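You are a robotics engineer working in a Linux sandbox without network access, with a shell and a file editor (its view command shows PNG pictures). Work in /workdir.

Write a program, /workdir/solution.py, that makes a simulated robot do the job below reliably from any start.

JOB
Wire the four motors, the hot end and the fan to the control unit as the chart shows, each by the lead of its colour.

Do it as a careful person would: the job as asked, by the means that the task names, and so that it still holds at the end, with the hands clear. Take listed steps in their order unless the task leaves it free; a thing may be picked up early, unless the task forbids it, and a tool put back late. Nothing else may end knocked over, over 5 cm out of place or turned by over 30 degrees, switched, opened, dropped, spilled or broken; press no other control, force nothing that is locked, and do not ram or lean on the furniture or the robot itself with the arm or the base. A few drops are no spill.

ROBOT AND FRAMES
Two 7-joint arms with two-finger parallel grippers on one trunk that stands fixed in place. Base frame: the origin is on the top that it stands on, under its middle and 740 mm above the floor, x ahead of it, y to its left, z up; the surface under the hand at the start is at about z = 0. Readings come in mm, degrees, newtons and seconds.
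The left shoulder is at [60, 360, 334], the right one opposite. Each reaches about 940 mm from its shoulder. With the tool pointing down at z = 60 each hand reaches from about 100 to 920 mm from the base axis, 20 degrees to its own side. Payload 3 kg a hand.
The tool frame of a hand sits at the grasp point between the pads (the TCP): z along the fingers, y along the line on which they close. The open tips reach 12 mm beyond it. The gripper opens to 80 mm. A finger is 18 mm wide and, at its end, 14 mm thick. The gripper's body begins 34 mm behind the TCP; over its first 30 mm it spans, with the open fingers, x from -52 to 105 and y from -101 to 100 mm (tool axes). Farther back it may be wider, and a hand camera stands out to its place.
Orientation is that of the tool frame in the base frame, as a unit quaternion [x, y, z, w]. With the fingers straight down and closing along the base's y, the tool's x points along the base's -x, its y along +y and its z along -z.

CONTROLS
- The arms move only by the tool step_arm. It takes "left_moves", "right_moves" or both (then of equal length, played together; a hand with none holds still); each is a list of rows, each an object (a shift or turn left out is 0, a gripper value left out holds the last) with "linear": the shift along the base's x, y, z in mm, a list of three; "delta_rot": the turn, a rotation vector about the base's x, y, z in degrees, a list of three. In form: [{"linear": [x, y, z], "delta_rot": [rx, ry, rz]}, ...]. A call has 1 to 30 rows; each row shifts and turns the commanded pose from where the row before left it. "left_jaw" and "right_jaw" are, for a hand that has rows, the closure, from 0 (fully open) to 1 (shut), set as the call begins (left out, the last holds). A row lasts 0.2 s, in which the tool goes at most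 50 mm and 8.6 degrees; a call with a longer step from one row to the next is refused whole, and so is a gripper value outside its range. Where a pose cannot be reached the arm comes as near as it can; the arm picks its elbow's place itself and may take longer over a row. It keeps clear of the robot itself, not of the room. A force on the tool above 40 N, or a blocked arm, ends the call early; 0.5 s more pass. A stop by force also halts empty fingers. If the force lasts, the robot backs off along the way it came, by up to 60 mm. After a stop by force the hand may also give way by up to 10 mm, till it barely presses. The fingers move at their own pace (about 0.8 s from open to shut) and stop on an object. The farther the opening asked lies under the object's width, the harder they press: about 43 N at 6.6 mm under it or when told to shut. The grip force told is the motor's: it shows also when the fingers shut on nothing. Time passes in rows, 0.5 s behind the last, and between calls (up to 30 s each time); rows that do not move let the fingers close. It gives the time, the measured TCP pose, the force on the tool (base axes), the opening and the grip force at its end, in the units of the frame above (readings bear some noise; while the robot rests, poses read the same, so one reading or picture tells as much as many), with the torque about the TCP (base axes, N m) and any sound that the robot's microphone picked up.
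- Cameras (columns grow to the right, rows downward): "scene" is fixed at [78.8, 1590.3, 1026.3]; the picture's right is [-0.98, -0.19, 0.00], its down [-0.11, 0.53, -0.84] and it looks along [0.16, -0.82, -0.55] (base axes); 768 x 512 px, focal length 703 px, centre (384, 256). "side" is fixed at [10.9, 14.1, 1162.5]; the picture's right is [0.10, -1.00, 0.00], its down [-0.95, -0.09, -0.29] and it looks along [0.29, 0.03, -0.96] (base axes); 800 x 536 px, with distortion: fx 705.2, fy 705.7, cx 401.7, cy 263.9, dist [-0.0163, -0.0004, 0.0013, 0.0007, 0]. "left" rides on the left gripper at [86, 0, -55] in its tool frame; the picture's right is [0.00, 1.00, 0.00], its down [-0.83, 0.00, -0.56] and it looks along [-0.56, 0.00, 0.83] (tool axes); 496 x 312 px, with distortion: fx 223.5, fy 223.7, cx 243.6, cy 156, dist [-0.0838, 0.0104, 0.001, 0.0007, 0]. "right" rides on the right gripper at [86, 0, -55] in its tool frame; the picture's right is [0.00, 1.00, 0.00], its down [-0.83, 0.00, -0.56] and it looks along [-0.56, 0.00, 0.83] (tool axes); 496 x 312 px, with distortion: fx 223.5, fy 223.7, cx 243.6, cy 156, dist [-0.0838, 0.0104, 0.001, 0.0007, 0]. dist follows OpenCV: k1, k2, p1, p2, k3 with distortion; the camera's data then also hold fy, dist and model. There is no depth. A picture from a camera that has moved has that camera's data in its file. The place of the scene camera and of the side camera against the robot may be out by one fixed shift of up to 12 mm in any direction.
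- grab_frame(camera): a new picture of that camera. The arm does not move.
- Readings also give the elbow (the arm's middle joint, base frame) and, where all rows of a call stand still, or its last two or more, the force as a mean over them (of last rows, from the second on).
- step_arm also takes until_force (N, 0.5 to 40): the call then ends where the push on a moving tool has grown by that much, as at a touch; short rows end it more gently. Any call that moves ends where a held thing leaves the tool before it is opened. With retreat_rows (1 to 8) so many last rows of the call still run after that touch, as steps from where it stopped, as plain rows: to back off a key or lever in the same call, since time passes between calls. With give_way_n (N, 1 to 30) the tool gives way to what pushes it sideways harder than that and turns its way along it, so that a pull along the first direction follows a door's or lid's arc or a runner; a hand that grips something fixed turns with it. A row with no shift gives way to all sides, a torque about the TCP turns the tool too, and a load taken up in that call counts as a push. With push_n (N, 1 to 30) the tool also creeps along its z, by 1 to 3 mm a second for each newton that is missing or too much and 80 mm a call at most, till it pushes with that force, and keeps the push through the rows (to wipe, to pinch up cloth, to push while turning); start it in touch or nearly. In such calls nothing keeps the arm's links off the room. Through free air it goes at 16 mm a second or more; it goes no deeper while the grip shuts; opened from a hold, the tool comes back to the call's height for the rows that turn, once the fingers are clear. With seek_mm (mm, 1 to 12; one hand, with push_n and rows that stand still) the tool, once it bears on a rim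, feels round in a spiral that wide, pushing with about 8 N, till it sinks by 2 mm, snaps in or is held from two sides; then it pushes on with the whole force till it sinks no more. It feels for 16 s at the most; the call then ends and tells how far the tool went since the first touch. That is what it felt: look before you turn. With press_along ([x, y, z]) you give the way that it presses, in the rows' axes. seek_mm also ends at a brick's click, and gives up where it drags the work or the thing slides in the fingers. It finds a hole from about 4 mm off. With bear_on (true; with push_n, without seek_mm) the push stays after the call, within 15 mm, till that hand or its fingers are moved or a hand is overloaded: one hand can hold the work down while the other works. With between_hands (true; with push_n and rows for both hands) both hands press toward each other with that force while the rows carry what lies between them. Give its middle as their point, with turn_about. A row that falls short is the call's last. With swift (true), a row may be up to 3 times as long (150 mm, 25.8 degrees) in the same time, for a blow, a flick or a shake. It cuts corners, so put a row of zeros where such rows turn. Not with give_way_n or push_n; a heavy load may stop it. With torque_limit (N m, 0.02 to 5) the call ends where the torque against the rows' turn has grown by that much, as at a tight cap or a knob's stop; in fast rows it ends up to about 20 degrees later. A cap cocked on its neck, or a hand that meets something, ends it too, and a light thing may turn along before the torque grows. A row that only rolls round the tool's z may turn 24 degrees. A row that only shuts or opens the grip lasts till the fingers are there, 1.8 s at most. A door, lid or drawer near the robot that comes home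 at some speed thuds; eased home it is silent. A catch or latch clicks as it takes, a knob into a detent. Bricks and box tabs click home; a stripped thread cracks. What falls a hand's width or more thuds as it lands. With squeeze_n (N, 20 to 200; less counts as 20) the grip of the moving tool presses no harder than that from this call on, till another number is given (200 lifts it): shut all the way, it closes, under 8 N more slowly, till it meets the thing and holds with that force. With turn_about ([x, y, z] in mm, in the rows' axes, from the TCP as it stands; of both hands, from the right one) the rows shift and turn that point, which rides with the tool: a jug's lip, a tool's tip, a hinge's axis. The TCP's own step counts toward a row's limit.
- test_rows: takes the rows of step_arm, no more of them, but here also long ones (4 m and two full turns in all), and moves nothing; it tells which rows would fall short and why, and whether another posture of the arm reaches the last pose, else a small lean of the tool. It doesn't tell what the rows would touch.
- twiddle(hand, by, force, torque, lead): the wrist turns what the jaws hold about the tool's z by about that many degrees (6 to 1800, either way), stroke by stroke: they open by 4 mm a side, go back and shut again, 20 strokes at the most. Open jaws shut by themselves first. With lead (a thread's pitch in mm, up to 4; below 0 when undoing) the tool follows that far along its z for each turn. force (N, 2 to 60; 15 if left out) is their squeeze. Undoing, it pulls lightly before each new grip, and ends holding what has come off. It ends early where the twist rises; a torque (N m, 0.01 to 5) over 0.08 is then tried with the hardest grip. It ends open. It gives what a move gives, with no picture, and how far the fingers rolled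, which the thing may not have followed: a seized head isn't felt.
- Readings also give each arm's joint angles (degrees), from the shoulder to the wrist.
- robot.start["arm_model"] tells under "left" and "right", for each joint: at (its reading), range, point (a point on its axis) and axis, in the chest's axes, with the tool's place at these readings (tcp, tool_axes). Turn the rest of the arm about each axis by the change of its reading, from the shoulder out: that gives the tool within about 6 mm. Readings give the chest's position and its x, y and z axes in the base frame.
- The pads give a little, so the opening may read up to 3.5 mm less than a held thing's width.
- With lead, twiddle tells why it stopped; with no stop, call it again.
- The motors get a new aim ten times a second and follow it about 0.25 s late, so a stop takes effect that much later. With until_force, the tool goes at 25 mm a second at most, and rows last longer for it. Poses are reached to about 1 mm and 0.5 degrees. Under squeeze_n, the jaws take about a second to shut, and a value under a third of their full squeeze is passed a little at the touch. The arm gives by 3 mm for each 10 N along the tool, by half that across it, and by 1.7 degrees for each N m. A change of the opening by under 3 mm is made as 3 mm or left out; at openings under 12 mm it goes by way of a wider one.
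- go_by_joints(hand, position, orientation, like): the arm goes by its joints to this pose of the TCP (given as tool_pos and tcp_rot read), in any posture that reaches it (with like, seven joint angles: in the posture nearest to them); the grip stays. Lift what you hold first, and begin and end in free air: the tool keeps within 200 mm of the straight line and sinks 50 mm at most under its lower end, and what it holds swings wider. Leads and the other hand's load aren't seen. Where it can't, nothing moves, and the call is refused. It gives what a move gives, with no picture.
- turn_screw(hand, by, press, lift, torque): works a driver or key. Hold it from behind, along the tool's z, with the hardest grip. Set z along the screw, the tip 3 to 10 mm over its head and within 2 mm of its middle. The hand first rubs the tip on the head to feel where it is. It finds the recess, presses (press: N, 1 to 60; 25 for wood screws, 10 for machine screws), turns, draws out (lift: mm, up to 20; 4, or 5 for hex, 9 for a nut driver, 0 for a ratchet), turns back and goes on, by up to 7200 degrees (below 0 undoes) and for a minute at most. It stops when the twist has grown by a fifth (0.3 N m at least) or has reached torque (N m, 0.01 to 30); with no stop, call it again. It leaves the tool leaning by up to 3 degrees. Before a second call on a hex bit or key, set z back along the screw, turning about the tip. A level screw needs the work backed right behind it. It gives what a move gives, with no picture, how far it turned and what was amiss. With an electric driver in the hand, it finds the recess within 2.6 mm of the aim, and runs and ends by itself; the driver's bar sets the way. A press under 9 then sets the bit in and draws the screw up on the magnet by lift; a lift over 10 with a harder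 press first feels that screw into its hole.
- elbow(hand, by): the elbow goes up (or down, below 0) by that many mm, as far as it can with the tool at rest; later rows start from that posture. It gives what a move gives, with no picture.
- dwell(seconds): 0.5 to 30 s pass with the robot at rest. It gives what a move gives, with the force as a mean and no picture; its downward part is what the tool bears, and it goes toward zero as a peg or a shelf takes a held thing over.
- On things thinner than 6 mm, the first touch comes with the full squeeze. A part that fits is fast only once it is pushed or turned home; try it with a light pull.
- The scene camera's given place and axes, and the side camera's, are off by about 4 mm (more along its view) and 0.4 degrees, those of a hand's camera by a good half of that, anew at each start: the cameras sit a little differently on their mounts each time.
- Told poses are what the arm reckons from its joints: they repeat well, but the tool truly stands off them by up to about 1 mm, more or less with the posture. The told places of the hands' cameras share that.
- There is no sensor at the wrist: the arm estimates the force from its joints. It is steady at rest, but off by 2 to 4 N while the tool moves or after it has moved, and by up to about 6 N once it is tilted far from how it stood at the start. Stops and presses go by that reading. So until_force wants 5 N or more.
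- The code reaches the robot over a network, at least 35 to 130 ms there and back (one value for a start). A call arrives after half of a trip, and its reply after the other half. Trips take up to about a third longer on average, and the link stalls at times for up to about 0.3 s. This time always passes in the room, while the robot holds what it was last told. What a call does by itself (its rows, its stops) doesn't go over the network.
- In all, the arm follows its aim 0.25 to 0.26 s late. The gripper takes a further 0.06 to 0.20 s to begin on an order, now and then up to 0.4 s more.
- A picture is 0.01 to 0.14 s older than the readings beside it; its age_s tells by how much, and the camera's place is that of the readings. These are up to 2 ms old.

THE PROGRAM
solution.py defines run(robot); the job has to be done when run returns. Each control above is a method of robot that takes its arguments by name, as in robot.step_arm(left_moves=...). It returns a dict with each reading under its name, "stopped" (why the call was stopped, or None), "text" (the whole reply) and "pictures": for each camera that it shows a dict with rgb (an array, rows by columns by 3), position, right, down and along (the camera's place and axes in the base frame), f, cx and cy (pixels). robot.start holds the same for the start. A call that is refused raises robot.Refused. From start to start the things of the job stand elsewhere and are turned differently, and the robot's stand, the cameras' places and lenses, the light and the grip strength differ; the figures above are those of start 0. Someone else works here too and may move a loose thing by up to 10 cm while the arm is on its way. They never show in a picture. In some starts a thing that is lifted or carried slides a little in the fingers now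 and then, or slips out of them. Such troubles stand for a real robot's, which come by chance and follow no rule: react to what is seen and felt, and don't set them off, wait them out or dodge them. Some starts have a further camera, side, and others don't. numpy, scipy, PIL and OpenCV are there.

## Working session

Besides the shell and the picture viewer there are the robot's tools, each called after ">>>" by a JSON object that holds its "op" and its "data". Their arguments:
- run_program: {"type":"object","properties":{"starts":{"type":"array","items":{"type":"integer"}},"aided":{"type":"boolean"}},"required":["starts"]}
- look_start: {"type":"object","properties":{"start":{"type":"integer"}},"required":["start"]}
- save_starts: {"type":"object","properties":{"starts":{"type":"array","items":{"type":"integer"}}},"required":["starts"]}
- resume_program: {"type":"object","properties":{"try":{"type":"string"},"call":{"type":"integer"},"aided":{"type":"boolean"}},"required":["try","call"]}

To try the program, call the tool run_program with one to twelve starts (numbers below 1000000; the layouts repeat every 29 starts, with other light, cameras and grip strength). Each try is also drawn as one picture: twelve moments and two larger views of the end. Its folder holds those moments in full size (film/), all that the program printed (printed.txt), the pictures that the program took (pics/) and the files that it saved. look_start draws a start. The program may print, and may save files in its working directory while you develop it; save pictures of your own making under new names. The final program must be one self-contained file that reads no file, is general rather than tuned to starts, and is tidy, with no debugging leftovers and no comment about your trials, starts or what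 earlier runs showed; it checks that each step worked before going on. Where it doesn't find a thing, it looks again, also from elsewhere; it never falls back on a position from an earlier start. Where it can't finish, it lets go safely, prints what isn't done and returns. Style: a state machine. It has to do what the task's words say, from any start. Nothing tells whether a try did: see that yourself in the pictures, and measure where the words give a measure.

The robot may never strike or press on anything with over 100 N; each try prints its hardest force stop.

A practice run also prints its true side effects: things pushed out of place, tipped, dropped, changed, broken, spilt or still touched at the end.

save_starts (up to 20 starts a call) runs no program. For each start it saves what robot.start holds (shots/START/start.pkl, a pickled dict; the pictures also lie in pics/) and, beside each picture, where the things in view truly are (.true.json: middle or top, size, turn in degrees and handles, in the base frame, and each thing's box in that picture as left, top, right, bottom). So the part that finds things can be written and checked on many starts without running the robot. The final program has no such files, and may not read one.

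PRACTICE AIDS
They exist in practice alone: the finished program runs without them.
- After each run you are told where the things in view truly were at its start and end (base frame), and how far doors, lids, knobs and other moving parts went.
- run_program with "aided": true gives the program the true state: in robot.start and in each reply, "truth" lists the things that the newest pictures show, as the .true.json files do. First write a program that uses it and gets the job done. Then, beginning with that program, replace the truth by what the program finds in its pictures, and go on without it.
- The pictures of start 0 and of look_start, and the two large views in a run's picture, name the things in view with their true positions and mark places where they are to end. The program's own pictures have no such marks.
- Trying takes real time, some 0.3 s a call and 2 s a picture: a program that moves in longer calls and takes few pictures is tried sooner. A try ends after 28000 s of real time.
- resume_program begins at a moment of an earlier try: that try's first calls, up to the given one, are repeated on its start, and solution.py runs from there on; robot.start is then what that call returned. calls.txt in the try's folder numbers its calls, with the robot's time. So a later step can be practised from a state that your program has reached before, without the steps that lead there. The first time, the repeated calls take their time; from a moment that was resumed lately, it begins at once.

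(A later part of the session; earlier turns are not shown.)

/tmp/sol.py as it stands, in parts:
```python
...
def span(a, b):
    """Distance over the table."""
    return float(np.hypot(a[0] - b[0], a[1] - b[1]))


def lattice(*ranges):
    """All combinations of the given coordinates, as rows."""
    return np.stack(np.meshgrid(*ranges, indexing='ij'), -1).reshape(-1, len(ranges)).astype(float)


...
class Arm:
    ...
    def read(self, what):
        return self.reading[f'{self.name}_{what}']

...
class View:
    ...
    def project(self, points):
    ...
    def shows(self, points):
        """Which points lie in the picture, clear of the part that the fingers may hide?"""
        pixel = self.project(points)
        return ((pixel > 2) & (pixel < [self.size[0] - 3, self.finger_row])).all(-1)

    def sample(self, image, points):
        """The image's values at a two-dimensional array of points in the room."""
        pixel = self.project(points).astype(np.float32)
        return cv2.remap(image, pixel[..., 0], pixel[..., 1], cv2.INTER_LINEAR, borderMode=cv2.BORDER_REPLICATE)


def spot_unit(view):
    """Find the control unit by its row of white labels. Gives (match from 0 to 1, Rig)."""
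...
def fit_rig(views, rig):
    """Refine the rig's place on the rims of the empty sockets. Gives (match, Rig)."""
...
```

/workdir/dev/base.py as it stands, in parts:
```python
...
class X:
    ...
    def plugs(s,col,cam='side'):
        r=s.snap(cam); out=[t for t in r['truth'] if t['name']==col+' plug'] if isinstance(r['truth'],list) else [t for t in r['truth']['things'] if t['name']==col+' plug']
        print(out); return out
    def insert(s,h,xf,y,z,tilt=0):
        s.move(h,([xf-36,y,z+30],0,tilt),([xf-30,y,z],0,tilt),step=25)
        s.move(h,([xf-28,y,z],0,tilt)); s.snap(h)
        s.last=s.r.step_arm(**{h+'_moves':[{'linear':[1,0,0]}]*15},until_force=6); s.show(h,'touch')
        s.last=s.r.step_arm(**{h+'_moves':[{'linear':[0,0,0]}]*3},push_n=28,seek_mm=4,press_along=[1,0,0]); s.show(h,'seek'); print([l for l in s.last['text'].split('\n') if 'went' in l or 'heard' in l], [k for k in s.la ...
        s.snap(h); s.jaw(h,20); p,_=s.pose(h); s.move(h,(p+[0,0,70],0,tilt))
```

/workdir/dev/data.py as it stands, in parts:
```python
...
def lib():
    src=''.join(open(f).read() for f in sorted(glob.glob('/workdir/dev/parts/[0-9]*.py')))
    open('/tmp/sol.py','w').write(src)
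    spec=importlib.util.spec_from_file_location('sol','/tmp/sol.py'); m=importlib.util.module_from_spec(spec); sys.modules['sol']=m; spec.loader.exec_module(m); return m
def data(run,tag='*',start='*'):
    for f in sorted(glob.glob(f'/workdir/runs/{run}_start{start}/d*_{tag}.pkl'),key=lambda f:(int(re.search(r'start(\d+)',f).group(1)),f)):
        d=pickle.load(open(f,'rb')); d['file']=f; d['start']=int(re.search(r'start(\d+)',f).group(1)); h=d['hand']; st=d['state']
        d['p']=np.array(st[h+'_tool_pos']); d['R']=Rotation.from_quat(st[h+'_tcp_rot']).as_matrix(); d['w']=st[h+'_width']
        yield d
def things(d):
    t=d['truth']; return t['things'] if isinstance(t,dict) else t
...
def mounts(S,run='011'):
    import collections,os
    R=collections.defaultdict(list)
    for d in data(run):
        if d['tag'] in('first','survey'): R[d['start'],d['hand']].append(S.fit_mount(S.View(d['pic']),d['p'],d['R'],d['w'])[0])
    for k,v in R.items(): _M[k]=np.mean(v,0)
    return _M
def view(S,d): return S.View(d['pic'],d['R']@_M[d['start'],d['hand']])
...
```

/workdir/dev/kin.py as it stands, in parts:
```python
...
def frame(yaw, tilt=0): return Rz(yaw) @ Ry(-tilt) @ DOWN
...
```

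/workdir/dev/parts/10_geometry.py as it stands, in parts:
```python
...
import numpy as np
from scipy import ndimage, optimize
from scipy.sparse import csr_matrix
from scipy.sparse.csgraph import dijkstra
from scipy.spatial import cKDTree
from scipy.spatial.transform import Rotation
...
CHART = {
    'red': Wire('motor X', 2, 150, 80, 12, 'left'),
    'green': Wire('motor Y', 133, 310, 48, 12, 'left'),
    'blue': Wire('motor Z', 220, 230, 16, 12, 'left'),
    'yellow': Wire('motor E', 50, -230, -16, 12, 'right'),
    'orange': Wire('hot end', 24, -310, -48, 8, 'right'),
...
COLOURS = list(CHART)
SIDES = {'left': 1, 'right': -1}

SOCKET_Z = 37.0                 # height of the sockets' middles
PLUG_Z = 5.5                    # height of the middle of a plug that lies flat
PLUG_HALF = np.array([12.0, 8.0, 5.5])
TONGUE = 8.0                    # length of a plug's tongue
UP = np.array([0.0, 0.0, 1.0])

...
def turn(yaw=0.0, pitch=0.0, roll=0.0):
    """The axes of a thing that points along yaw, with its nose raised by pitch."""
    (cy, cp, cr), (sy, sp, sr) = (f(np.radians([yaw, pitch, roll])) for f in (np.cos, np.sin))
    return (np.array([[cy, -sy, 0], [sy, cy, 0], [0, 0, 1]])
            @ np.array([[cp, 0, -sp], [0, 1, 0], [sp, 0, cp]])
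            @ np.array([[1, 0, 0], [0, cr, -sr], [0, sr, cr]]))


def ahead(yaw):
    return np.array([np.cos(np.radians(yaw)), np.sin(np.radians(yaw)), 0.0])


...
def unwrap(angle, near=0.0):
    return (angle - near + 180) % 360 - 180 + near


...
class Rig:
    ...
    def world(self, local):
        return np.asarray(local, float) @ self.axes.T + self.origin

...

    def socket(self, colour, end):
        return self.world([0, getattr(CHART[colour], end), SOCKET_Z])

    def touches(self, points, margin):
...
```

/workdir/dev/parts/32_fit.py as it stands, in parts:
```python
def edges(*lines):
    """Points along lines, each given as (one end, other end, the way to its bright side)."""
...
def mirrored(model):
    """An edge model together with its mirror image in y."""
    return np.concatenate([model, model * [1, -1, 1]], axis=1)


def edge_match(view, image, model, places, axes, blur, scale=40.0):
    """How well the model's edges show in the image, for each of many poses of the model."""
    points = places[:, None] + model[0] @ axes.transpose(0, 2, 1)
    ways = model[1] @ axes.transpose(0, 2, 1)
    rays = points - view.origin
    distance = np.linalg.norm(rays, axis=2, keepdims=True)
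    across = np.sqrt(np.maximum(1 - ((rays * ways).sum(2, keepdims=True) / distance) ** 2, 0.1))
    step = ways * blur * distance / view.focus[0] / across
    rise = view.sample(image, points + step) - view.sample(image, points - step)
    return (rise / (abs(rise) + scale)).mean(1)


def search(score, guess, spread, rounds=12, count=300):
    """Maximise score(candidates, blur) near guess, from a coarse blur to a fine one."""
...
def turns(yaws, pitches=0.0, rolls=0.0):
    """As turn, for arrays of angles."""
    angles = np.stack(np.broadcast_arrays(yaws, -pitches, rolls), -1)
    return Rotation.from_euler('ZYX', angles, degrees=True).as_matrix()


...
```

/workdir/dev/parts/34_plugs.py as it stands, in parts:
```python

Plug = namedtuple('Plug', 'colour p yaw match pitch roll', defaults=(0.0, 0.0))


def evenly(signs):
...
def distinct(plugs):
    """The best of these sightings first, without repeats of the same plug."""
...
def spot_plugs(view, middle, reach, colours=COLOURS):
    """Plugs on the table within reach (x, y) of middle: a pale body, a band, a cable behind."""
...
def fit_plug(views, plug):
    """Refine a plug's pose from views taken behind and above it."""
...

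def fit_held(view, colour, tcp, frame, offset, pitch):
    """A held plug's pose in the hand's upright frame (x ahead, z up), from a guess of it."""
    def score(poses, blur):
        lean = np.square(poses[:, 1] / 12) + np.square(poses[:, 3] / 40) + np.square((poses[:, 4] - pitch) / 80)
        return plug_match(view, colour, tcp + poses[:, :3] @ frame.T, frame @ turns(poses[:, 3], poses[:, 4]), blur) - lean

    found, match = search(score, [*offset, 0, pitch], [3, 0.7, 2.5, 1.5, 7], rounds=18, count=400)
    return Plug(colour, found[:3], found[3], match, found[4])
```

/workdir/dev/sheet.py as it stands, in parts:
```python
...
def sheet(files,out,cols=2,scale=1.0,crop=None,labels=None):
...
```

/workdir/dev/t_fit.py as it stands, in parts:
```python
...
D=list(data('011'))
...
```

View /workdir/start0/pics/000_scene.png

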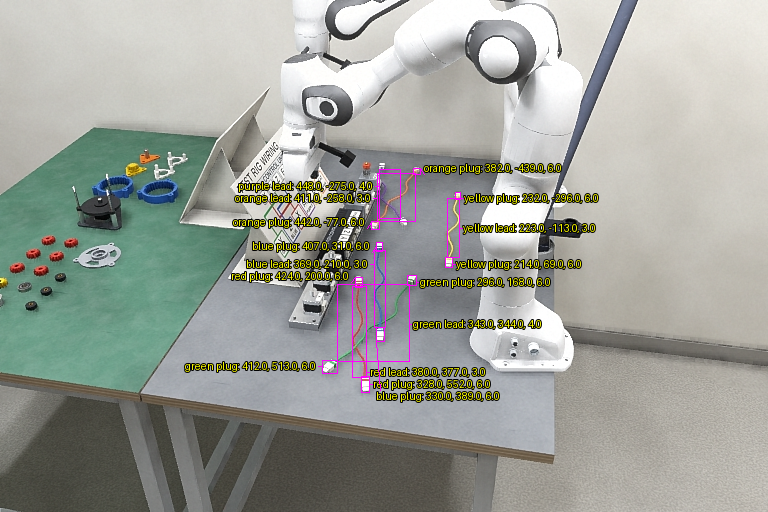

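```bash
cd /workdir; cat dev/sheet.py dev/geo.py dev/t_held.py dev/t_detect.py; ls view shots | head -80; ls runs/011_start1
```

```text
import sys
from PIL import Image, ImageDraw
def sheet(files,out,cols=2,scale=1.0,crop=None,labels=None):
    ims=[Image.open(f).convert('RGB') if isinstance(f,str) else f for f in files]
    if crop: ims=[i.crop(crop) for i in ims]
    ims=[i.resize((int(i.width*scale),int(i.height*scale)),Image.LANCZOS) for i in ims]
    w=max(i.width for i in ims);h=max(i.height for i in ims)
    rows=(len(ims)+cols-1)//cols
    S=Image.new('RGB',(w*cols,h*rows))
    for k,i in enumerate(ims):
        S.paste(i,((k%cols)*w,(k//cols)*h))
        t=labels[k] if labels else (files[k][-30:] if isinstance(files[k],str) else str(k))
        ImageDraw.Draw(S).text(((k%cols)*w+3,(k//cols)*h+3),t,fill=(255,0,255))
    S.save(out)
import numpy as np, cv2, pickle, json
def project(cam,P):
    P=np.asarray(P,float); sh=P.shape[:-1]; P=P.reshape(-1,3)-np.asarray(cam['position'])
    R=np.array([cam['right'],cam['down'],cam['along']])
    Q=P@R.T; z=np.maximum(Q[:,2],1e-3); x=Q[:,0]/z;y=Q[:,1]/z
    d=cam.get('dist')
    if d is not None:
        k1,k2,p1,p2,k3=d; r2=x*x+y*y; g=1+k1*r2+k2*r2*r2+k3*r2**3
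        x,y=x*g+2*p1*x*y+p2*(r2+2*x*x),y*g+p1*(r2+2*y*y)+2*p2*x*y
    return np.stack([cam['f']*x+cam['cx'],cam.get('fy',cam['f'])*y+cam['cy']],-1).reshape(sh+(2,))
def ortho(cam,x0,x1,y0,y1,res,z):
    xs=np.arange(x1,x0,-res);ys=np.arange(y1,y0,-res)
    X,Y=np.meshgrid(xs,ys,indexing='ij')
    uv=project(cam,np.stack([X,Y,np.full_like(X,z)],-1)).astype(np.float32)
    return cv2.remap(cam['rgb'],uv[...,0],uv[...,1],cv2.INTER_CUBIC)
def load(i): return pickle.load(open(f'/workdir/shots/{i}/start.pkl','rb'))
from PIL import Image, ImageDraw
def plane_view(cam,o,u,v,ur,vr,res,grid=10,lab=True):
    """image of the plane o+a*u+b*v ; a to the right, b upward"""
    a=np.arange(ur[0],ur[1],res)+res/2;b=np.arange(vr[1],vr[0],-res)-res/2
    A,B=np.meshgrid(a,b)
    P=np.asarray(o,float)+A[...,None]*np.asarray(u,float)+B[...,None]*np.asarray(v,float)
    uv=project(cam,P).astype(np.float32)
    im=Image.fromarray(cv2.remap(cam['rgb'],uv[...,0],uv[...,1],cv2.INTER_CUBIC))
    d=ImageDraw.Draw(im)
    if grid:
        for t in np.arange(np.ceil(ur[0]/grid)*grid,ur[1],grid):
            for s in np.arange(np.ceil(vr[0]/grid)*grid,vr[1],grid):
                x=(t-ur[0])/res;y=(vr[1]-s)/res
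                d.line([x-2,y,x+2,y],fill=(0,255,255));d.line([x,y-2,x,y+2],fill=(0,255,255))
            d.text(((t-ur[0])/res-8,im.height-12),'%g'%t,fill=(255,255,0))
        for s in np.arange(np.ceil(vr[0]/grid)*grid,vr[1],grid): d.text((0,(vr[1]-s)/res-6),'%g'%s,fill=(255,255,0))
    return im
def snap(run,n):
    import glob
    r=pickle.load(open(glob.glob(f'/workdir/runs/{run}*/snap{n:02d}_*.pkl')[0],'rb'))
    return list(r['pictures'].values())[0]
def ray(cam,uv):
    K=np.array([[cam['f'],0,cam['cx']],[0,cam.get('fy',cam['f']),cam['cy']],[0,0,1]])
    p=cv2.undistortPoints(np.array([[uv]],float),K,np.asarray(cam.get('dist',np.zeros(5)),float))[0,0]
    d=p[0]*np.asarray(cam['right'])+p[1]*np.asarray(cam['down'])+np.asarray(cam['along'])
    return d/np.linalg.norm(d)
def tri(obs):
    A=np.zeros((3,3));b=np.zeros(3)
    for cam,uv in obs:
        d=ray(cam,uv);M=np.eye(3)-np.outer(d,d);A+=M;b+=M@cam['position']
    return np.linalg.solve(A,b)
import sys,time; sys.path.insert(0,'dev')
from t_fit import *
E=[];ims=[]
for i,d in enumerate(D):
    if d['tag']!='grasp': continue
    t=d['extra']; col=t['name'].split()[0]; o=[]
    F=d['R']*[-1,1,-1]; tilt=np.degrees(np.arcsin(F[2,0]))
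    for e in (d,D[i+1]):
        F=e['R']*[-1,1,-1]; v=view(S,e); u=min([u for u in things(e) if u['name']==t['name']],key=lambda u:S.span(u['centre'],e['p']))
        tr=F.T@(np.array(u['centre'])-[0,0,0.5*(e is d)]-e['p'])
        p=S.fit_held(v,col,e['p'],F,[4,0,-11],-tilt); o.append(np.r_[p.p-tr,p.yaw,p.pitch+tilt,p.match]); o.append(p.p)
    W=F@S.turn(p.yaw,p.pitch)
    ims.append(draw(v,S.Plug(col,e['p']+F@p.p,S.bearing(W[:,0]),0,np.degrees(np.arcsin(W[2,0])))))
    print(d['start'],d['hand'][0],col[:3],o[0],o[2],o[3]-o[1],u['tilt']); E.append([o[0],o[2]])
E=np.array(E); print(E.mean(0),E.std(0)); sheet(ims[:24],'view/a.png',cols=6)
import sys,time; sys.path.insert(0,'dev')
from data import *; import cv2
S=lib(); M=mounts(S)
T=[];F=[];t0=time.time();n=0;miss=[];PU=[]
for d in list(data('011','survey'))+list(data('011','pre130')):
    v=view(S,d); n+=1
    if d['tag']=='survey': P=S.spot_plugs(v,(300,v.origin[1]),(210,380))
    else: P=S.spot_plugs(v,d['p'][:2],(70,70))
    tr=[t for t in things(d) if t['name'].endswith('plug')]
    for p in P:
        if p.colour=='purple': 
            PU.append(round(p.match,2))
            continue
        c=[t for t in tr if t['name'].startswith(p.colour) and S.span(t['centre'],p.p)<12]
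        if c: e=S.turn(p.yaw).T@(p.p-c[0]['centre']); T.append((p.match,e[0],e[1],S.unwrap(p.yaw-c[0]['yaw']-90),d['start'],d['tag']=='survey',*p.p[:2])); c[0]['hit']=1
        else: F.append((round(p.match,2),d['start'],d['tag'],p.colour,p.p[:2]))
    for t in tr:
        c=np.array(t['centre'])
        if 'hit' not in t and v.shows(c) and ((abs(c[1]-v.origin[1])<360) if d['tag']=='survey' else S.span(c,d['p'])<60): miss.append((d['start'],d['tag'],t['name'],c))
print((time.time()-t0)/n); T=np.array(T); print(len(T)); print(T[np.argsort(T[:,0])][:12]); print(T[:,1:4].mean(0),T[:,1:4].std(0),abs(T[:,1:4]).max(0)); print(T[abs(T[:,3])>15])
print(sorted(F,key=lambda f:-f[0])[:15],len(F)); print(miss); print(sorted(PU))
shots:
0
1
10
11
12
13
14
15
16
17
18
19
2
20
21
22
23
24
25
26
27
28
3
4
5
6
7
8
9

view:
a.png
b.png
c.png
calls.txt
d000_first.pkl
d001_first.pkl
d002_survey.pkl
d003_survey.pkl
d004_rig.pkl
d005_rig.pkl
d006_pre130.pkl
d007_pre50.pkl
d008_grasp.pkl
d009_held.pkl
d010_after.pkl
d011_pre130.pkl
d012_pre50.pkl
d013_grasp.pkl
d014_held.pkl
d015_after.pkl
d016_rig.pkl
d017_rig.pkl
d018_pre130.pkl
d019_pre50.pkl
d020_grasp.pkl
d021_held.pkl
d022_after.pkl
film
film.png
pics
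printed.txt
solution.py
```

```bash
cd /workdir; cat dev/t_fit.py; cat dev/emu.py | head -80; cat > dev/t_ortho.py <<'E'
import sys; sys.path.insert(0,'dev')
from data import *; import cv2
from PIL import Image
S=lib(); M=mounts(S)
import collections
V=collections.defaultdict(list)
for d in data('011','survey'): V[d['start']].append(view(S,d))
ims=[]
for s,vs in V.items():
    xs=np.arange(560,60,-1.); ys=np.arange(750,-750,-1.)
    P=S.lattice(xs,ys,[3]).reshape(len(xs),len(ys),3)
    mid=(vs[0].origin[1]+vs[1].origin[1])/2
    a=[np.where(v.shows(P)[...,None],v.sample(v.rgb,P),0) for v in vs]
    im=np.where((P[...,1]>mid)[...,None],a[0],a[1])
    ims.append(Image.fromarray(np.clip(im,0,255).astype(np.uint8)))
sheet(ims[:3],'view/a.png',cols=1,labels=[str(s) for s in V][:3])
sheet(ims[3:6],'view/b.png',cols=1,labels=[str(s) for s in V][3:6])
E
python dev/t_ortho.py
```

```text
import sys,time; sys.path.insert(0,'dev')
from data import *; import cv2
S=lib(); M=mounts(S); E=[]; ims=[]
D=list(data('011'))
def draw(v,p,sc=4,r=60):
    c=v.project(p.p).astype(int); im=cv2.resize(np.clip(v.rgb,0,255).astype(np.uint8),None,fx=sc,fy=sc,interpolation=cv2.INTER_CUBIC)
    for m,col in((S.BODY_EDGES,(255,0,255)),):
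        for q in v.project(p.p+m[0]@S.turn(p.yaw,p.pitch,p.roll).T): cv2.circle(im,tuple(((q+0.5)*sc).astype(int).tolist()),1,col,-1)
    return Image.fromarray(im).crop(((c[0]-r*0.7)*sc,(c[1]-r*0.7)*sc,(c[0]+r*0.7)*sc,(c[1]+r*0.7)*sc))
if __name__=='__main__':
  for i,d in enumerate(D):
    if d['tag']!='pre130': continue
    t=d['extra']; col=t['name'].split()[0]; v1=view(S,d); v2=view(S,D[i+1])
    t=min([u for u in things(d) if u['name']==t['name']],key=lambda u:S.span(u['centre'],t['centre']))
    P=[p for p in S.spot_plugs(v1,t['centre'][:2],(30,30),[col])]
    if not P: print('none',d['file']); continue
    t0=time.time(); a=S.fit_plug([v1],P[0]); b=S.fit_plug([v1,v2],a)
    e=[np.r_[S.turn(p.yaw).T@(p.p-t['centre'])+[0,0,0.5],S.unwrap(p.yaw-t['yaw']-90),p.pitch,p.roll,p.match] for p in (a,b)]
    print(d['start'],d['hand'],col,round(P[0].match,2),e[0],e[1],t['tilt'],t['foot_top_z']); E.append(e); ims.append(draw(v2,b))
  E=np.array(E); print(E.mean(0),E.std(0),time.time()-t0); sheet(ims[:18],'view/a.png',cols=6)
import sys; sys.path.insert(0,'dev')
from kin import *
st=pickle.load(open('shots/0/start.pkl','rb'))
for run,h in (('008','left'),('009','right')):
    k=K(st,h); L=[]
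    for l in open(f'runs/{run}_start0/printed.txt'):
        if re.match(r'(move|seek|touch|drag|press) [\d.]+ '+h,l):
            g=re.findall(r'\[([^\]]*)\]',l); f=lambda t:np.array([float(v) for v in t.replace(',',' ').split()])
            L.append((f(g[0]),f(g[1]),f(g[3]),f(g[4])))
    for a,b in zip(L,L[1:]):
        q=a[2]
        if np.linalg.norm(a[0]-b[0])<60: continue
        for t in np.linspace(0,1,30)[1:]:
            q=k.ik(q,a[0]+t*(b[0]-a[0]),frame(*(a[1]+t*(b[1]-a[1]))),it=2)
        print(b[0],b[1],np.round(q-b[2]),np.round(k.fk(q)[2][3]-b[3]),b[2][[2,4,5]])
```

View /workdir/view/a.png

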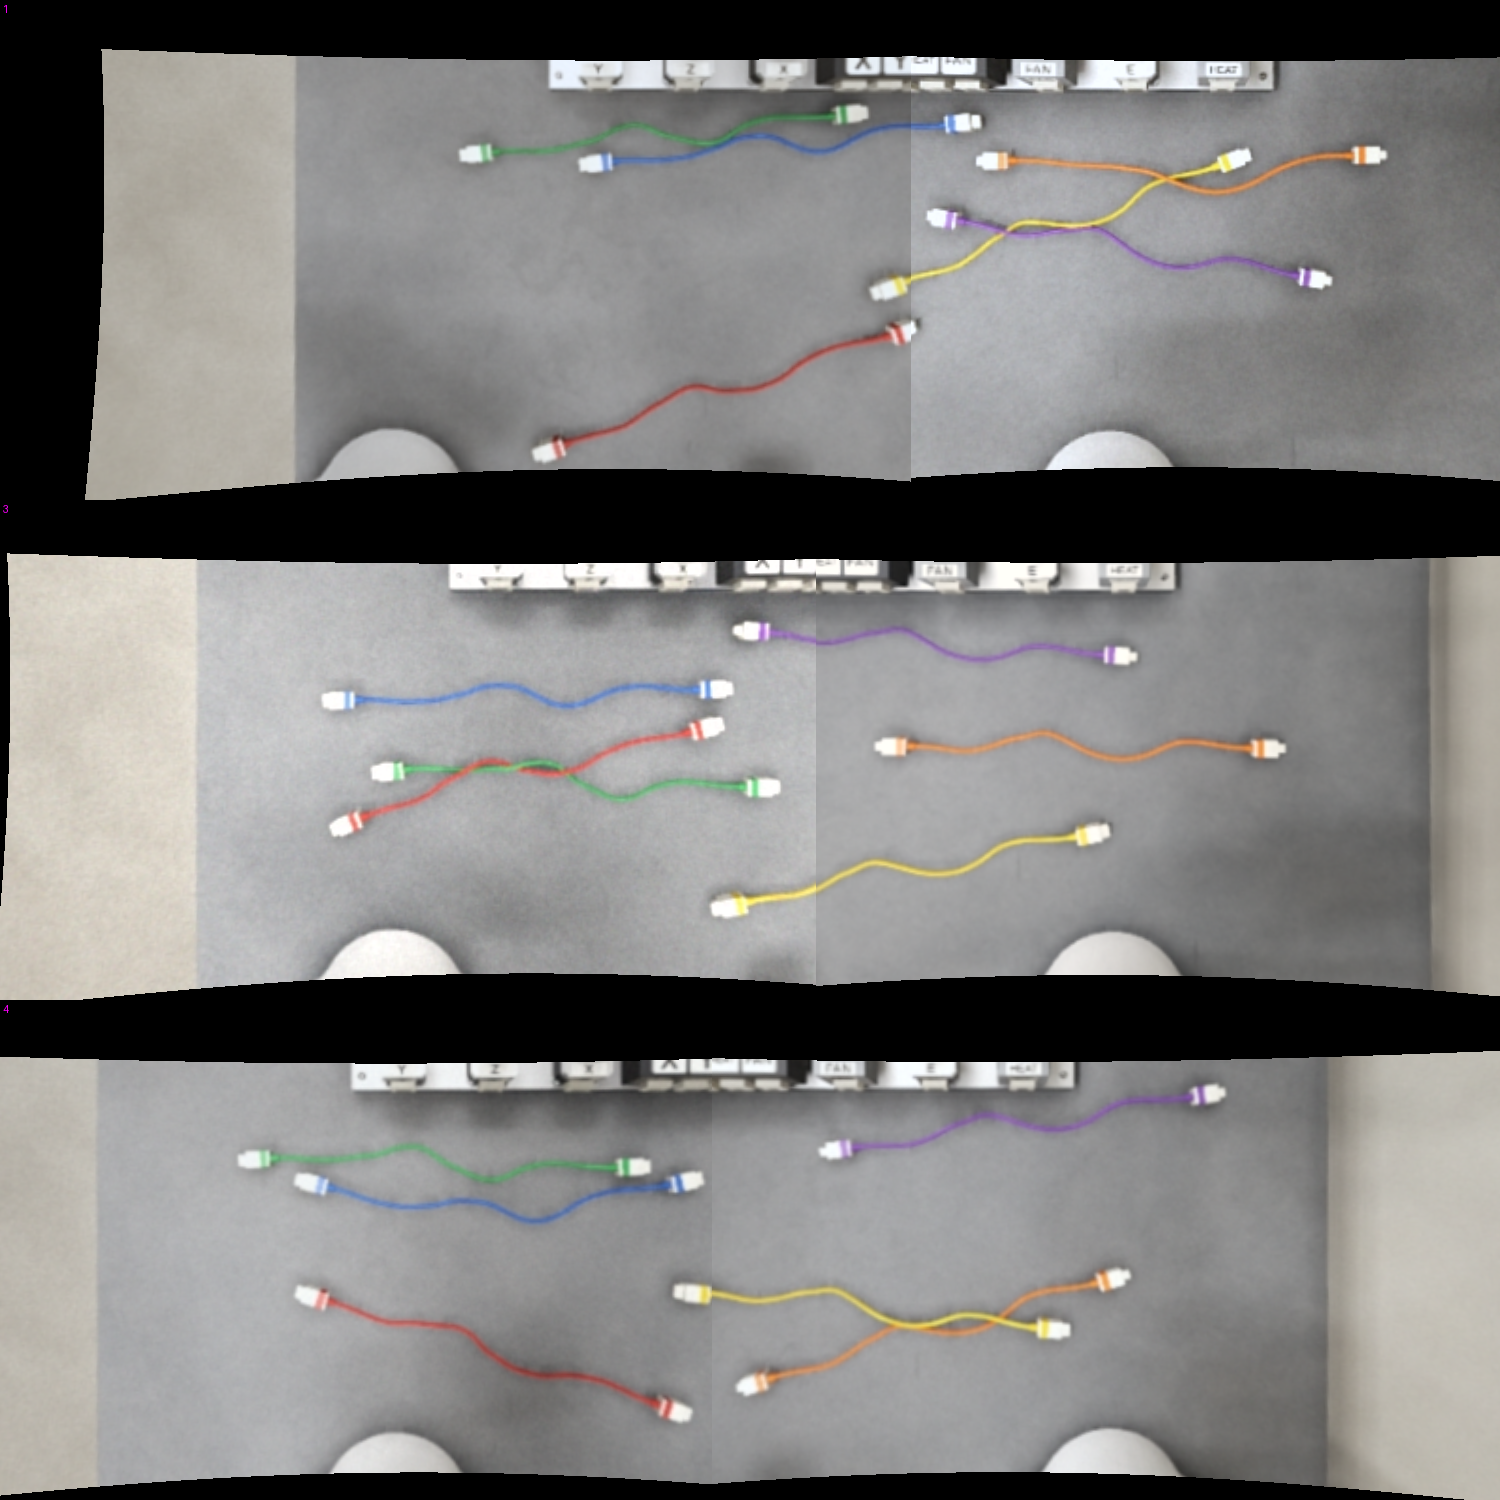

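```bash
cd /workdir; cat > dev/t_h2.py <<'E'
import sys,time; sys.path.insert(0,'dev')
from t_fit import *
ims=[]
for i,d in enumerate(D):
    if d['tag']!='held': continue
    v=view(S,d); im=Image.fromarray(np.clip(v.rgb,0,255).astype(np.uint8)); c=v.project(d['p']+[0,0,-10]).astype(int)
    ims.append(im.crop((c[0]-45,c[1]-45,c[0]+45,c[1]+40)))
sheet(ims[::2][:15],'view/a.png',cols=5,scale=3.2)
E
python dev/t_h2.py
```

```text
(no output)
```

View /workdir/view/a.png

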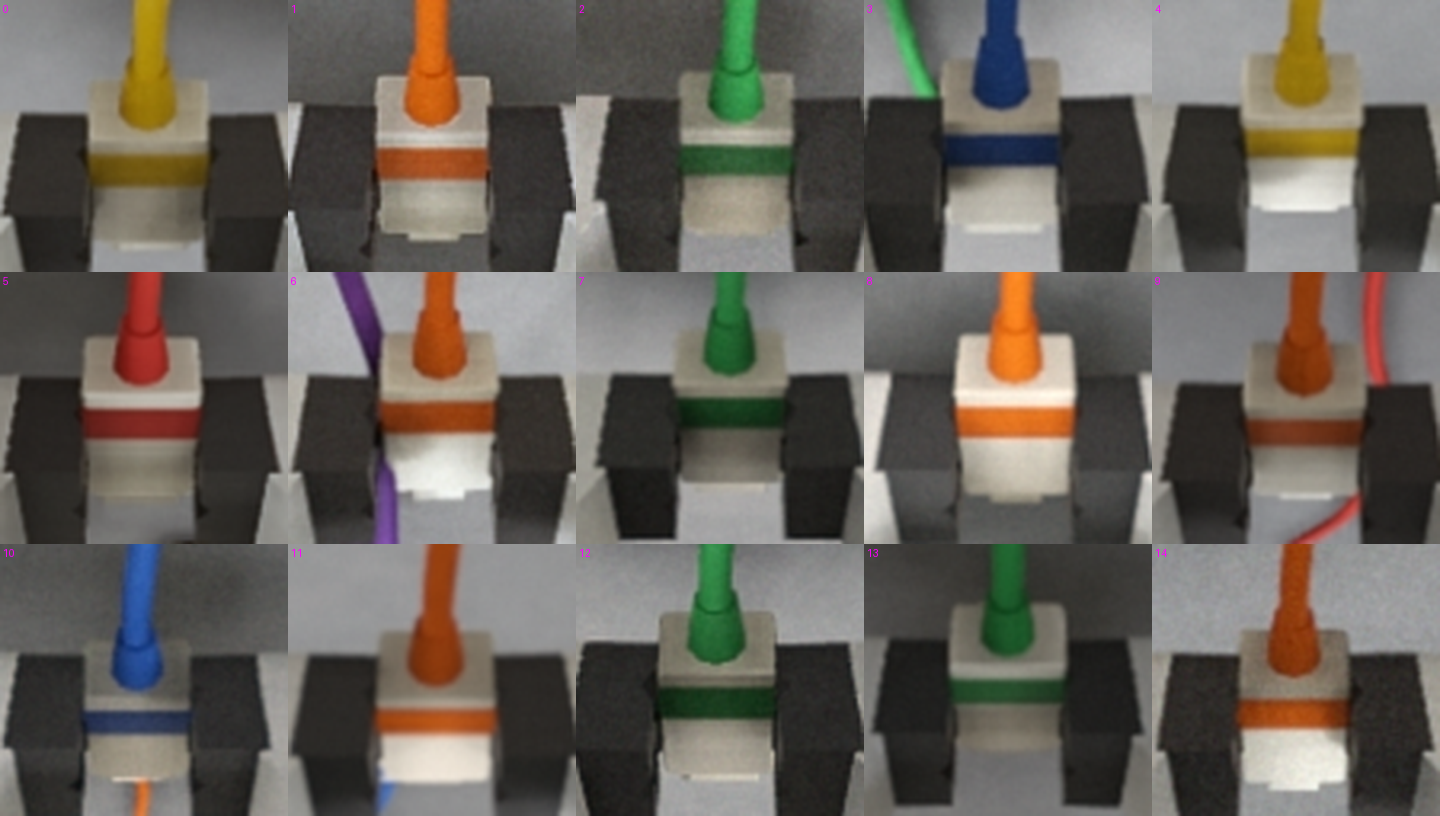

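```bash
cd /workdir; python - <<'E'
import re
p='dev/parts/32_fit.py'; s=open(p).read()
s=s.replace('''    """How well the model's edges show in the image, for each of many poses of the model."""''','''    """How well the model's edges show in the image, for each of many poses of the model.
    In a colour image any change counts, whichever side is the brighter."""''')
s=s.replace('''    return (rise / (abs(rise) + scale)).mean(1)''','''    if rise.ndim == 3:
        rise = np.linalg.norm(rise, axis=2)
    return (rise / (abs(rise) + scale)).mean(1)''')
open(p,'w').write(s)
p='dev/parts/34_plugs.py'; s=open(p).read()
i=s.index('def fit_held')
s=s[:i]+'''# What shows of a plug between the pads: the band's edges, and the two ends against the room.
HELD_BAND = mirrored(edges(([-9.6, 0.7, 5.5], [-9.6, 6.5, 5.5], [1, 0, 0]), ([-3.2, 0.7, 5.5], [-3.2, 6.5, 5.5], [-1, 0, 0]),
                           ([-17, 3.1, 0], [-13, 3.4, 0], [0, -1, 0])))
HELD_ENDS = mirrored(edges(([-12, 4, -5.3], [-12, 7, -5.3], [0, 0, 1]), ([-12, 4.7, -5.3], [-12, 6.3, -5.3], [0, 0, 1]),
                           ([11.8, 4.6, 5.5], [11.8, 6.8, 5.5], [1, 0, 0]), ([19.1, 0.5, 1.8], [19.1, 3, 1.8], [1, 0, 0])))


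def fit_held(view, held, tcp, frame):
    """A held plug's pose in the hand's upright frame (x ahead, z up), from the last one known.
    One picture tells little about the depth, so the plug is taken to have kept that."""
    ray = (tcp + frame @ held.p - view.origin) @ frame
    ray /= np.linalg.norm(ray)

    def score(poses, blur):
        places, axes = tcp + poses[:, :3] @ frame.T, frame @ turns(poses[:, 3], poses[:, 4])
        doubt = np.square([(poses[:, :3] - held.p) @ ray / 8, poses[:, 1] / 12, poses[:, 3] / 40,
                           (poses[:, 4] - held.pitch) / 120]).sum(0)
        return (0.6 * edge_match(view, view.bands[held.colour], HELD_BAND, places, axes, blur, scale=0.15)
                + 0.4 * edge_match(view, view.rgb, HELD_ENDS, places, axes, blur) - doubt)

    found, match = search(score, [*held.p, 0, held.pitch], [2.5, 0.7, 2.5, 1.5, 7], rounds=18, count=400)
    return Plug(held.colour, found[:3], found[3], match, found[4])
'''
open(p,'w').write(s)
E
cat > dev/t_held.py <<'E'
import sys,time; sys.path.insert(0,'dev')
from t_fit import *
E=[];rng=np.random.default_rng(1)
for i,d in enumerate(D):
    if d['tag']!='grasp': continue
    t=d['extra']; col=t['name'].split()[0]; o=[]
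    F=d['R']*[-1,1,-1]; tilt=np.degrees(np.arcsin(F[2,0]))
    t=min([u for u in things(d) if u['name']==t['name']],key=lambda u:S.span(u['centre'],d['p']))
    v1=view(S,D[i-2]); v2=view(S,D[i-1]); P=S.spot_plugs(v1,t['centre'][:2],(30,30),[col])
    if not P: continue
    b=S.fit_plug([v1,v2],S.fit_plug([v1],P[0]))
    g=F.T@(b.p-d['p']); g[1]=0; h=S.Plug(col,g,0,0,b.pitch-tilt); tr=F.T@(np.array(t['centre'])-[0,0,0.5]-d['p'])
    e=D[i+1]; F2=e['R']*[-1,1,-1]
    a=S.fit_held(view(S,d),h,d['p'],F); c=S.fit_held(view(S,e),h,e['p'],F2)
    c2=S.fit_held(view(S,e),h._replace(p=g+[2.4,0,3.2],pitch=h.pitch+12),e['p'],F2)
    r=np.r_[(g-tr)[[0,2]],b.pitch,(a.p-g),a.pitch+tilt,a.match,c.p-g,c.yaw,c.pitch+tilt,c.match,(c2.p-c.p)[[0,2]],c2.pitch-c.pitch]; E.append(r)
    print(d['start'],col[:3],np.round(r,1))
E=np.array(E); print(E.mean(0)); print(E.std(0))
E
python dev/t_held.py
```

```text
1 yel [ 1.8 -0.3  0.   0.   0.2  0.3  0.8  0.7  0.2  0.4  0.2  0.8 -2.2  0.6  0.1 -0.1  0.2]
1 red [-0.1 -0.5  0.   0.4 -0.8  0.5  0.8  0.6  0.1 -0.7  0.1  0.2 -1.4  0.5  0.1 -0.1  0.2]
1 ora [-0.   0.4 -0.4  0.1 -0.7 -0.1 -0.5  0.7  0.1 -0.4 -0.   0.4 -0.4  0.8  0.2 -0.2  0.2]
3 red [-0.7 -1.4 -0.   0.1  1.3  0.1  0.3  0.6  0.4  1.3  0.7 -1.1  0.6  0.6  0.2 -0.1  0.2]
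3 gre [-0.8 -1.4 -0.2  0.2  1.1  0.2  0.2  0.6  0.3  0.7  0.4 -2.6 -0.1  0.6  0.2 -0.1  0.3]
3 ora [-1.1 -0.2 -0.2 -0.1 -0.4 -0.1 -0.2  0.7  0.1 -0.5 -0.  -0.2 -0.3  0.7  0.2 -0.1  0.1]
4 blu [-4.   1.6 -0.2 -0.2 -1.4 -0.3  0.4  0.7  0.1 -0.9  0.1  1.2  0.6  0.6  0.1 -0.1  0.2]
4 gre [-4.9  1.4 -0.2 -0.2 -0.7 -0.3 -2.8  0.6 -0.1 -1.3 -0.4  0.2 -2.7  0.6  0.2 -0.1  0.3]
4 yel [ 0.3 -2.1  0.3  0.5 -0.   0.9  0.9  0.7  0.7  0.2  0.9 -0.1  0.9  0.7 -0.   0.   0.1]
6 gre [ 0.4 -1.1  0.   0.3  0.2  0.6  1.   0.6  0.9  0.4  1.6 -0.2  8.3  0.6  0.1 -0.1  0.1]
6 red [ 0.4 -0.6  0.   0.3 -0.7  0.5  0.5  0.7 -0.2 -0.6 -0.2  0.2 -1.6  0.6  0.1 -0.1  0.3]
6 yel [-1.5 -0.2 -0.1  0.2  0.2  0.3  0.4  0.7 -0.   0.4 -0.   0.1  0.4  0.7  0.1 -0.1  0.1]
6 ora [-0.4  0.3  3.  -0.2  0.7 -0.2 -0.3  0.7 -0.2  0.9 -0.5  0.9 -0.3  0.7  0.1 -0.1  0.1]
9 blu [-1.1 -0.1  0.7 -0.   0.3 -0.  -1.6  0.6 -0.2  0.2 -0.6 -2.6 -1.9  0.7  0.3 -0.2  0.4]
9 gre [-1.3  0.1  0.  -0.3  0.4 -0.5 -3.4  0.6 -0.1  0.8 -0.4 -0.3 -2.9  0.6  0.1 -0.1  0.2]
9 red [-0.4 -0.4 -0.4  0.1  0.3  0.1  0.   0.7 -0.2  0.5 -0.1 -0.5  0.4  0.7  0.1 -0.1  0.2]
9 ora [-0.1 -0.2 -0.1 -0.   0.4 -0.1 -0.7  0.8 -0.3  0.5 -0.5 -0.  -0.7  0.8  0.2 -0.1  0.2]
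17 gre [ 0.5  0.1 -1.8  0.1  0.5  0.1 -1.5  0.5  0.2  0.4  0.2 -1.2 -1.7  0.6  0.2 -0.1  0.2]
17 ora [ 0.4 -0.1 -0.1  0.1  0.6  0.1  0.5  0.7  0.2  0.6 -0.  -0.4  0.6  0.6 -0.   0.   0.1]
17 ora [ 0.8 -1.7  0.2  0.2 -0.1  0.4  0.9  0.7  0.4 -0.   0.5  0.1  1.2  0.7  0.2 -0.1  0.2]
20 blu [-0.9  0.3 -0.2 -0.2 -0.5 -0.2 -0.4  0.6  0.3 -0.9  0.2  1.4  1.3  0.6  0.2 -0.1  0.2]
20 red [ 1.  -0.2 -0.3  0.  -0.1  0.1 -0.5  0.7 -0.2  0.1 -0.4  0.3 -1.9  0.6  0.3 -0.2  0.3]
20 ora [-0.7  0.1 -0.1 -0.   0.1 -0.1 -0.1  0.7  0.1  0.  -0.1 -0.3 -0.2  0.7  0.2 -0.1  0.2]
20 yel [-0.  -0.5  0.3  0.  -0.1  0.1  0.7  0.7  0.3  0.2  0.4  0.1  0.6  0.7  0.2 -0.1  0.2]
22 gre [-1.7  0.  -0.4 -0.2 -0.7 -0.5 -3.3  0.6 -0.  -0.9 -0.2 -0.1 -3.6  0.6  0.2 -0.1  0.3]
22 red [-1.6  0.4 -0.6  0.   0.1 -0.3 -0.4  0.7 -0.   0.5 -0.2 -0.6 -0.5  0.6  0.3 -0.2  0.3]
23 gre [-2.3 -1.1 -0.2  0.2 -0.2  0.1 -0.3  0.6 -0.8 -0.2 -1.   1.  -7.1  0.6  0.2 -0.1  0.4]
23 ora [ 0.7 -1.1 -0.2  0.  -1.4  0.2  0.9  0.6 -0.2 -1.4 -0.4  1.4 -2.5  0.6  0.2 -0.1  0.1]
23 ora [ 0.6 -0.3  0.   0.  -0.7  0.   0.1  0.7  0.  -0.7  0.   0.2  0.4  0.7  0.2 -0.1  0.3]
27 gre [-0.2  0.1 -0.5 -0.4 -1.1 -0.7 -3.3  0.6 -0.2 -1.4 -0.7  0.9 -3.8  0.6  0.2 -0.2  0.2]
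27 ora [ 0.1 -0.2  0.8 -0.2 -0.3 -0.3 -0.3  0.7 -0.1 -0.6 -0.3  0.1 -0.2  0.7  0.2 -0.1  0.3]
28 ora [-2.2 -0.6  0.  -0.1 -0.1 -0.3 -0.7  0.7 -0.1  0.  -0.4 -0.2 -0.5  0.6  0.2 -0.1  0.2]
28 yel [-0.6  0.7 -1.  -0.2  0.  -0.3 -0.2  0.6 -0.5 -0.1 -0.8  0.  -0.4  0.6  0.2 -0.1  0.2]
[-0.6  -0.26 -0.06  0.02 -0.1   0.01 -0.36  0.67  0.02 -0.07 -0.06 -0.04 -0.66  0.64  0.16 -0.1   0.21]
[1.35 0.78 0.69 0.2  0.64 0.35 1.23 0.05 0.32 0.68 0.5  0.89 2.34 0.06 0.07 0.04 0.08]
```

```bash
cd /workdir; python - <<'E'
p='dev/parts/34_plugs.py'; s=open(p).read()
s=s.replace('''        doubt = np.square([(poses[:, :3] - held.p) @ ray / 8, poses[:, 1] / 12, poses[:, 3] / 40,
                           (poses[:, 4] - held.pitch) / 120]).sum(0)''','''        doubt = (np.square([(poses[:, :3] - held.p) @ ray / 8, poses[:, 1] / 12, poses[:, 3] / 40]).sum(0)
                 + 0.06 * np.tanh(abs(poses[:, 4] - held.pitch) / 8))''')
open(p,'w').write(s)
E
python dev/t_held.py | tail -2
cat > dev/parts/36_survey.py <<'E'


class Survey:
    """The leads as overview pictures show them: cables as points, loose plugs, seated plugs."""

    def __init__(self, views, rig):
        self.views, self.rig = views, rig
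        xs, ys = np.arange(-390, 160, 2.0), np.arange(-610, 611, 2.0)
        local = lattice(xs, ys, [3]).reshape(len(xs), len(ys), 3)
        grid = rig.world(local)
        ranges = np.array([np.where(view.shows(grid), np.linalg.norm(grid - view.origin, axis=2), np.inf)
                           for view in views])
        table = np.isfinite(ranges.min(0)) & ((local[..., 0] < -4) | (abs(local[..., 1]) > rig.HALF_LENGTH + 10))
        tints = np.array([np.choose(ranges.argmin(0), [view.sample(view.tints[colour], grid) for view in views])
                          for colour in COLOURS])
        self.cables, self.breaks = {}, {}
        for colour, tint in zip(COLOURS, tints):
            pieces, _ = ndimage.label(table & (tint > 0.1) & (tint == tints.max(0)), np.ones((3, 3)))
            long = np.flatnonzero(np.bincount(pieces.ravel())[1:] >= 16) + 1
            self.cables[colour] = grid[np.isin(pieces, long)]
            self.breaks[colour] = max(len(long) - 1, 0)
        sightings = distinct([plug for view in views
                              for plug in spot_plugs(view, (rig.origin[0] - 130, view.origin[1]), (250, 400))
                              if plug.match > 0.17 and not self.is_at_socket(view, plug)])
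        self.plugs = {colour: [plug for plug in sightings if plug.colour == colour][:2] for colour in COLOURS}

    def is_at_socket(self, view, plug):
        """Is this sighting a plug in one of its sockets, mistaken for one on the table?"""
        raised = view.origin + (plug.p - view.origin) * (view.origin[2] - SOCKET_Z) / (view.origin[2] - PLUG_Z)
        return abs(unwrap(plug.yaw - self.rig.yaw)) < 40 and any(
            span(raised, self.rig.seat(plug.colour, end)) < 14 for end in ENDS)

    def shows_seated(self, colour, end):
        """Does the plug's band show in front of this socket?"""
        shifts = lattice(np.arange(-4, 5), np.arange(-4, 5), [0])[:, None]
        band = self.rig.seat(colour, end) + (shifts + lattice([-6.4], [-5, 0, 5], [PLUG_Z])) @ self.rig.axes.T
        return any(view.shows(band).all() and view.sample(view.bands[colour], band).min(1).max() > 0.08
                   for view in self.views)

    def room(self, points, colour, cables=True):
        """The distance from the points to the plugs and cables of the other colours, up to 60."""
        things = [np.full((1, 3), 1e4)]
        for other in COLOURS:
            if other != colour:
                things += [plug.p + PLUG_OUTLINE @ turn(plug.yaw).T for plug in self.plugs[other]]
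                things += [self.cables[other]] * cables
        return min(60.0, cKDTree(np.vstack(things)[:, :2]).query(np.reshape(points, (-1, 3))[:, :2])[0].min())
E
python - <<'E'
p='/workdir/dev/parts/10_geometry.py'; s=open(p).read()
s=s.replace("SIDES = {","ENDS = ('device', 'unit')\nSIDES = {")
s=s.replace('''    def socket(self, colour, end):
        return self.world([0, getattr(CHART[colour], end), SOCKET_Z])
''','''    def seat(self, colour, end):
        """Where the middle of a plug is when it is home in this socket."""
        return self.world([-12, getattr(CHART[colour], end), SOCKET_Z])
''')
s=s.replace('''PLUG_HALF = np.array([12.0, 8.0, 5.5])
TONGUE = 8.0                    # length of a plug's tongue
''','')
s=s.replace("from scipy.sparse import csr_matrix\nfrom scipy.sparse.csgraph import dijkstra\n","").replace("ndimage, optimize","ndimage")
open(p,'w').write(s)
p='/workdir/dev/parts/34_plugs.py'; s=open(p).read()
s=s.replace("defaults=(0.0, 0.0))\n","defaults=(0.0, 0.0))\nPLUG_OUTLINE = lattice(np.arange(-12, 21, 4), [-8, 0, 8], [0])\n",1)
open(p,'w').write(s)
E
cat > dev/t_survey.py <<'E'
import sys,time; sys.path.insert(0,'dev')
from data import *; import cv2, collections
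S=lib()
RGB={'red':(255,0,0),'green':(0,255,0),'blue':(0,90,255),'yellow':(255,255,0),'orange':(255,140,0),'purple':(190,0,255)}
def picture(sv,res=2):
    vs=sv.views; y0=sv.rig.origin[1]
    xs=np.arange(560,80,-res); ys=np.arange(y0+620,y0-620,-res)
    P=S.lattice(xs,ys,[3]).reshape(len(xs),len(ys),3)
    a=[np.where(v.shows(P)[...,None],v.sample(v.rgb,P),0) for v in vs]
    im=np.clip(np.where((P[...,1]>y0)[...,None],a[0],a[1]),0,255).astype(np.uint8).copy()
    px=lambda p:(int((ys[0]-p[1])/res),int((xs[0]-p[0])/res))
    return im,px
def load():
    import os
    if os.path.exists('/tmp/sv.pkl'): return pickle.load(open('/tmp/sv.pkl','rb'))
    mounts(S); V=collections.defaultdict(list); R=collections.defaultdict(list)
    for d in data('011','survey'): V[d['start']].append(view(S,d))
    for d in data('011','rig'): R[d['start']].append(view(S,d))
    out={}
    for s in V:
        rig=max((S.spot_unit(v) for v in [view(S,d) for d in data('011','first',s)]),key=lambda f:f[0])[1]
        out[s]=(V[s],S.fit_rig(R[s],rig)[1])
    pickle.dump(out,open('/tmp/sv.pkl','wb')); return out
if __name__=='__main__':
    ims=[];L=[]
    for s,(vs,rig) in load().items():
        t=time.time(); sv=S.Survey(vs,rig); print(s,rig.origin,round(time.time()-t,1),sv.breaks,[len(p) for p in sv.plugs.values()],[sv.shows_seated(c,e) for c in S.COLOURS for e in S.ENDS].count(True))
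        im,px=picture(sv,1.6)
        for c in S.COLOURS:
            for p in sv.plugs[c]: cv2.line(im,px(p.p),px(p.p+40*S.ahead(p.yaw)),RGB[c],1)
        ims.append(Image.fromarray(im)); L.append(str(s))
    sheet(ims,'view/a.png',cols=2,labels=L)
E
python dev/t_survey.py
```

```text
[-0.6  -0.26 -0.06  0.02 -0.11  0.04 -0.28  0.66  0.06 -0.05 -0.02  0.05 -0.22  0.63  0.15 -0.06  0.39]
[1.35 0.78 0.69 0.18 0.66 0.36 0.91 0.05 0.26 0.68 0.48 0.79 1.78 0.07 0.2  0.36 2.97]
1 [ 464.4  -160.18    0.  ] 0.9 {'red': 1, 'green': 2, 'blue': 0, 'yellow': 2, 'orange': 2, 'purple': 4} [2, 2, 2, 2, 2, 2] 1
3 [464.1  -60.22   0.  ] 1.0 {'red': 2, 'green': 4, 'blue': 2, 'yellow': 0, 'orange': 0, 'purple': 2} [2, 2, 2, 2, 2, 2] 0
4 [462.63  37.67   0.  ] 1.1 {'red': 0, 'green': 1, 'blue': 2, 'yellow': 0, 'orange': 2, 'purple': 1} [2, 2, 2, 2, 2, 2] 0
6 [464.15  39.9    0.  ] 1.0 {'red': 0, 'green': 2, 'blue': 0, 'yellow': 2, 'orange': 1, 'purple': 2} [2, 2, 2, 2, 2, 2] 0
9 [464.41  89.76   0.  ] 0.9 {'red': 0, 'green': 2, 'blue': 2, 'yellow': 0, 'orange': 0, 'purple': 1} [2, 2, 2, 2, 2, 2] 1
10 [464.03  39.53   0.  ] 1.0 {'red': 1, 'green': 1, 'blue': 2, 'yellow': 0, 'orange': 0, 'purple': 2} [2, 2, 2, 2, 2, 2] 0
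17 [464.58 -60.22   0.  ] 1.0 {'red': 0, 'green': 1, 'blue': 3, 'yellow': 0, 'orange': 0, 'purple': 1} [2, 2, 2, 2, 2, 2] 0
20 [464.17  40.27   0.  ] 1.0 {'red': 1, 'green': 2, 'blue': 2, 'yellow': 0, 'orange': 0, 'purple': 1} [2, 2, 2, 2, 2, 2] 1
22 [464.52  39.99   0.  ] 1.0 {'red': 0, 'green': 3, 'blue': 3, 'yellow': 0, 'orange': 0, 'purple': 2} [2, 2, 2, 2, 2, 2] 0
23 [465.11 -59.81   0.  ] 0.9 {'red': 0, 'green': 2, 'blue': 2, 'yellow': 0, 'orange': 1, 'purple': 2} [2, 2, 2, 2, 2, 2] 1
27 [464.43  89.66   0.  ] 0.9 {'red': 0, 'green': 2, 'blue': 2, 'yellow': 0, 'orange': 0, 'purple': 2} [2, 2, 2, 2, 2, 2] 1
28 [ 463.4  -160.03    0.  ] 0.9 {'red': 0, 'green': 3, 'blue': 2, 'yellow': 1, 'orange': 0, 'purple': 3} [2, 2, 2, 2, 2, 2] 0
```

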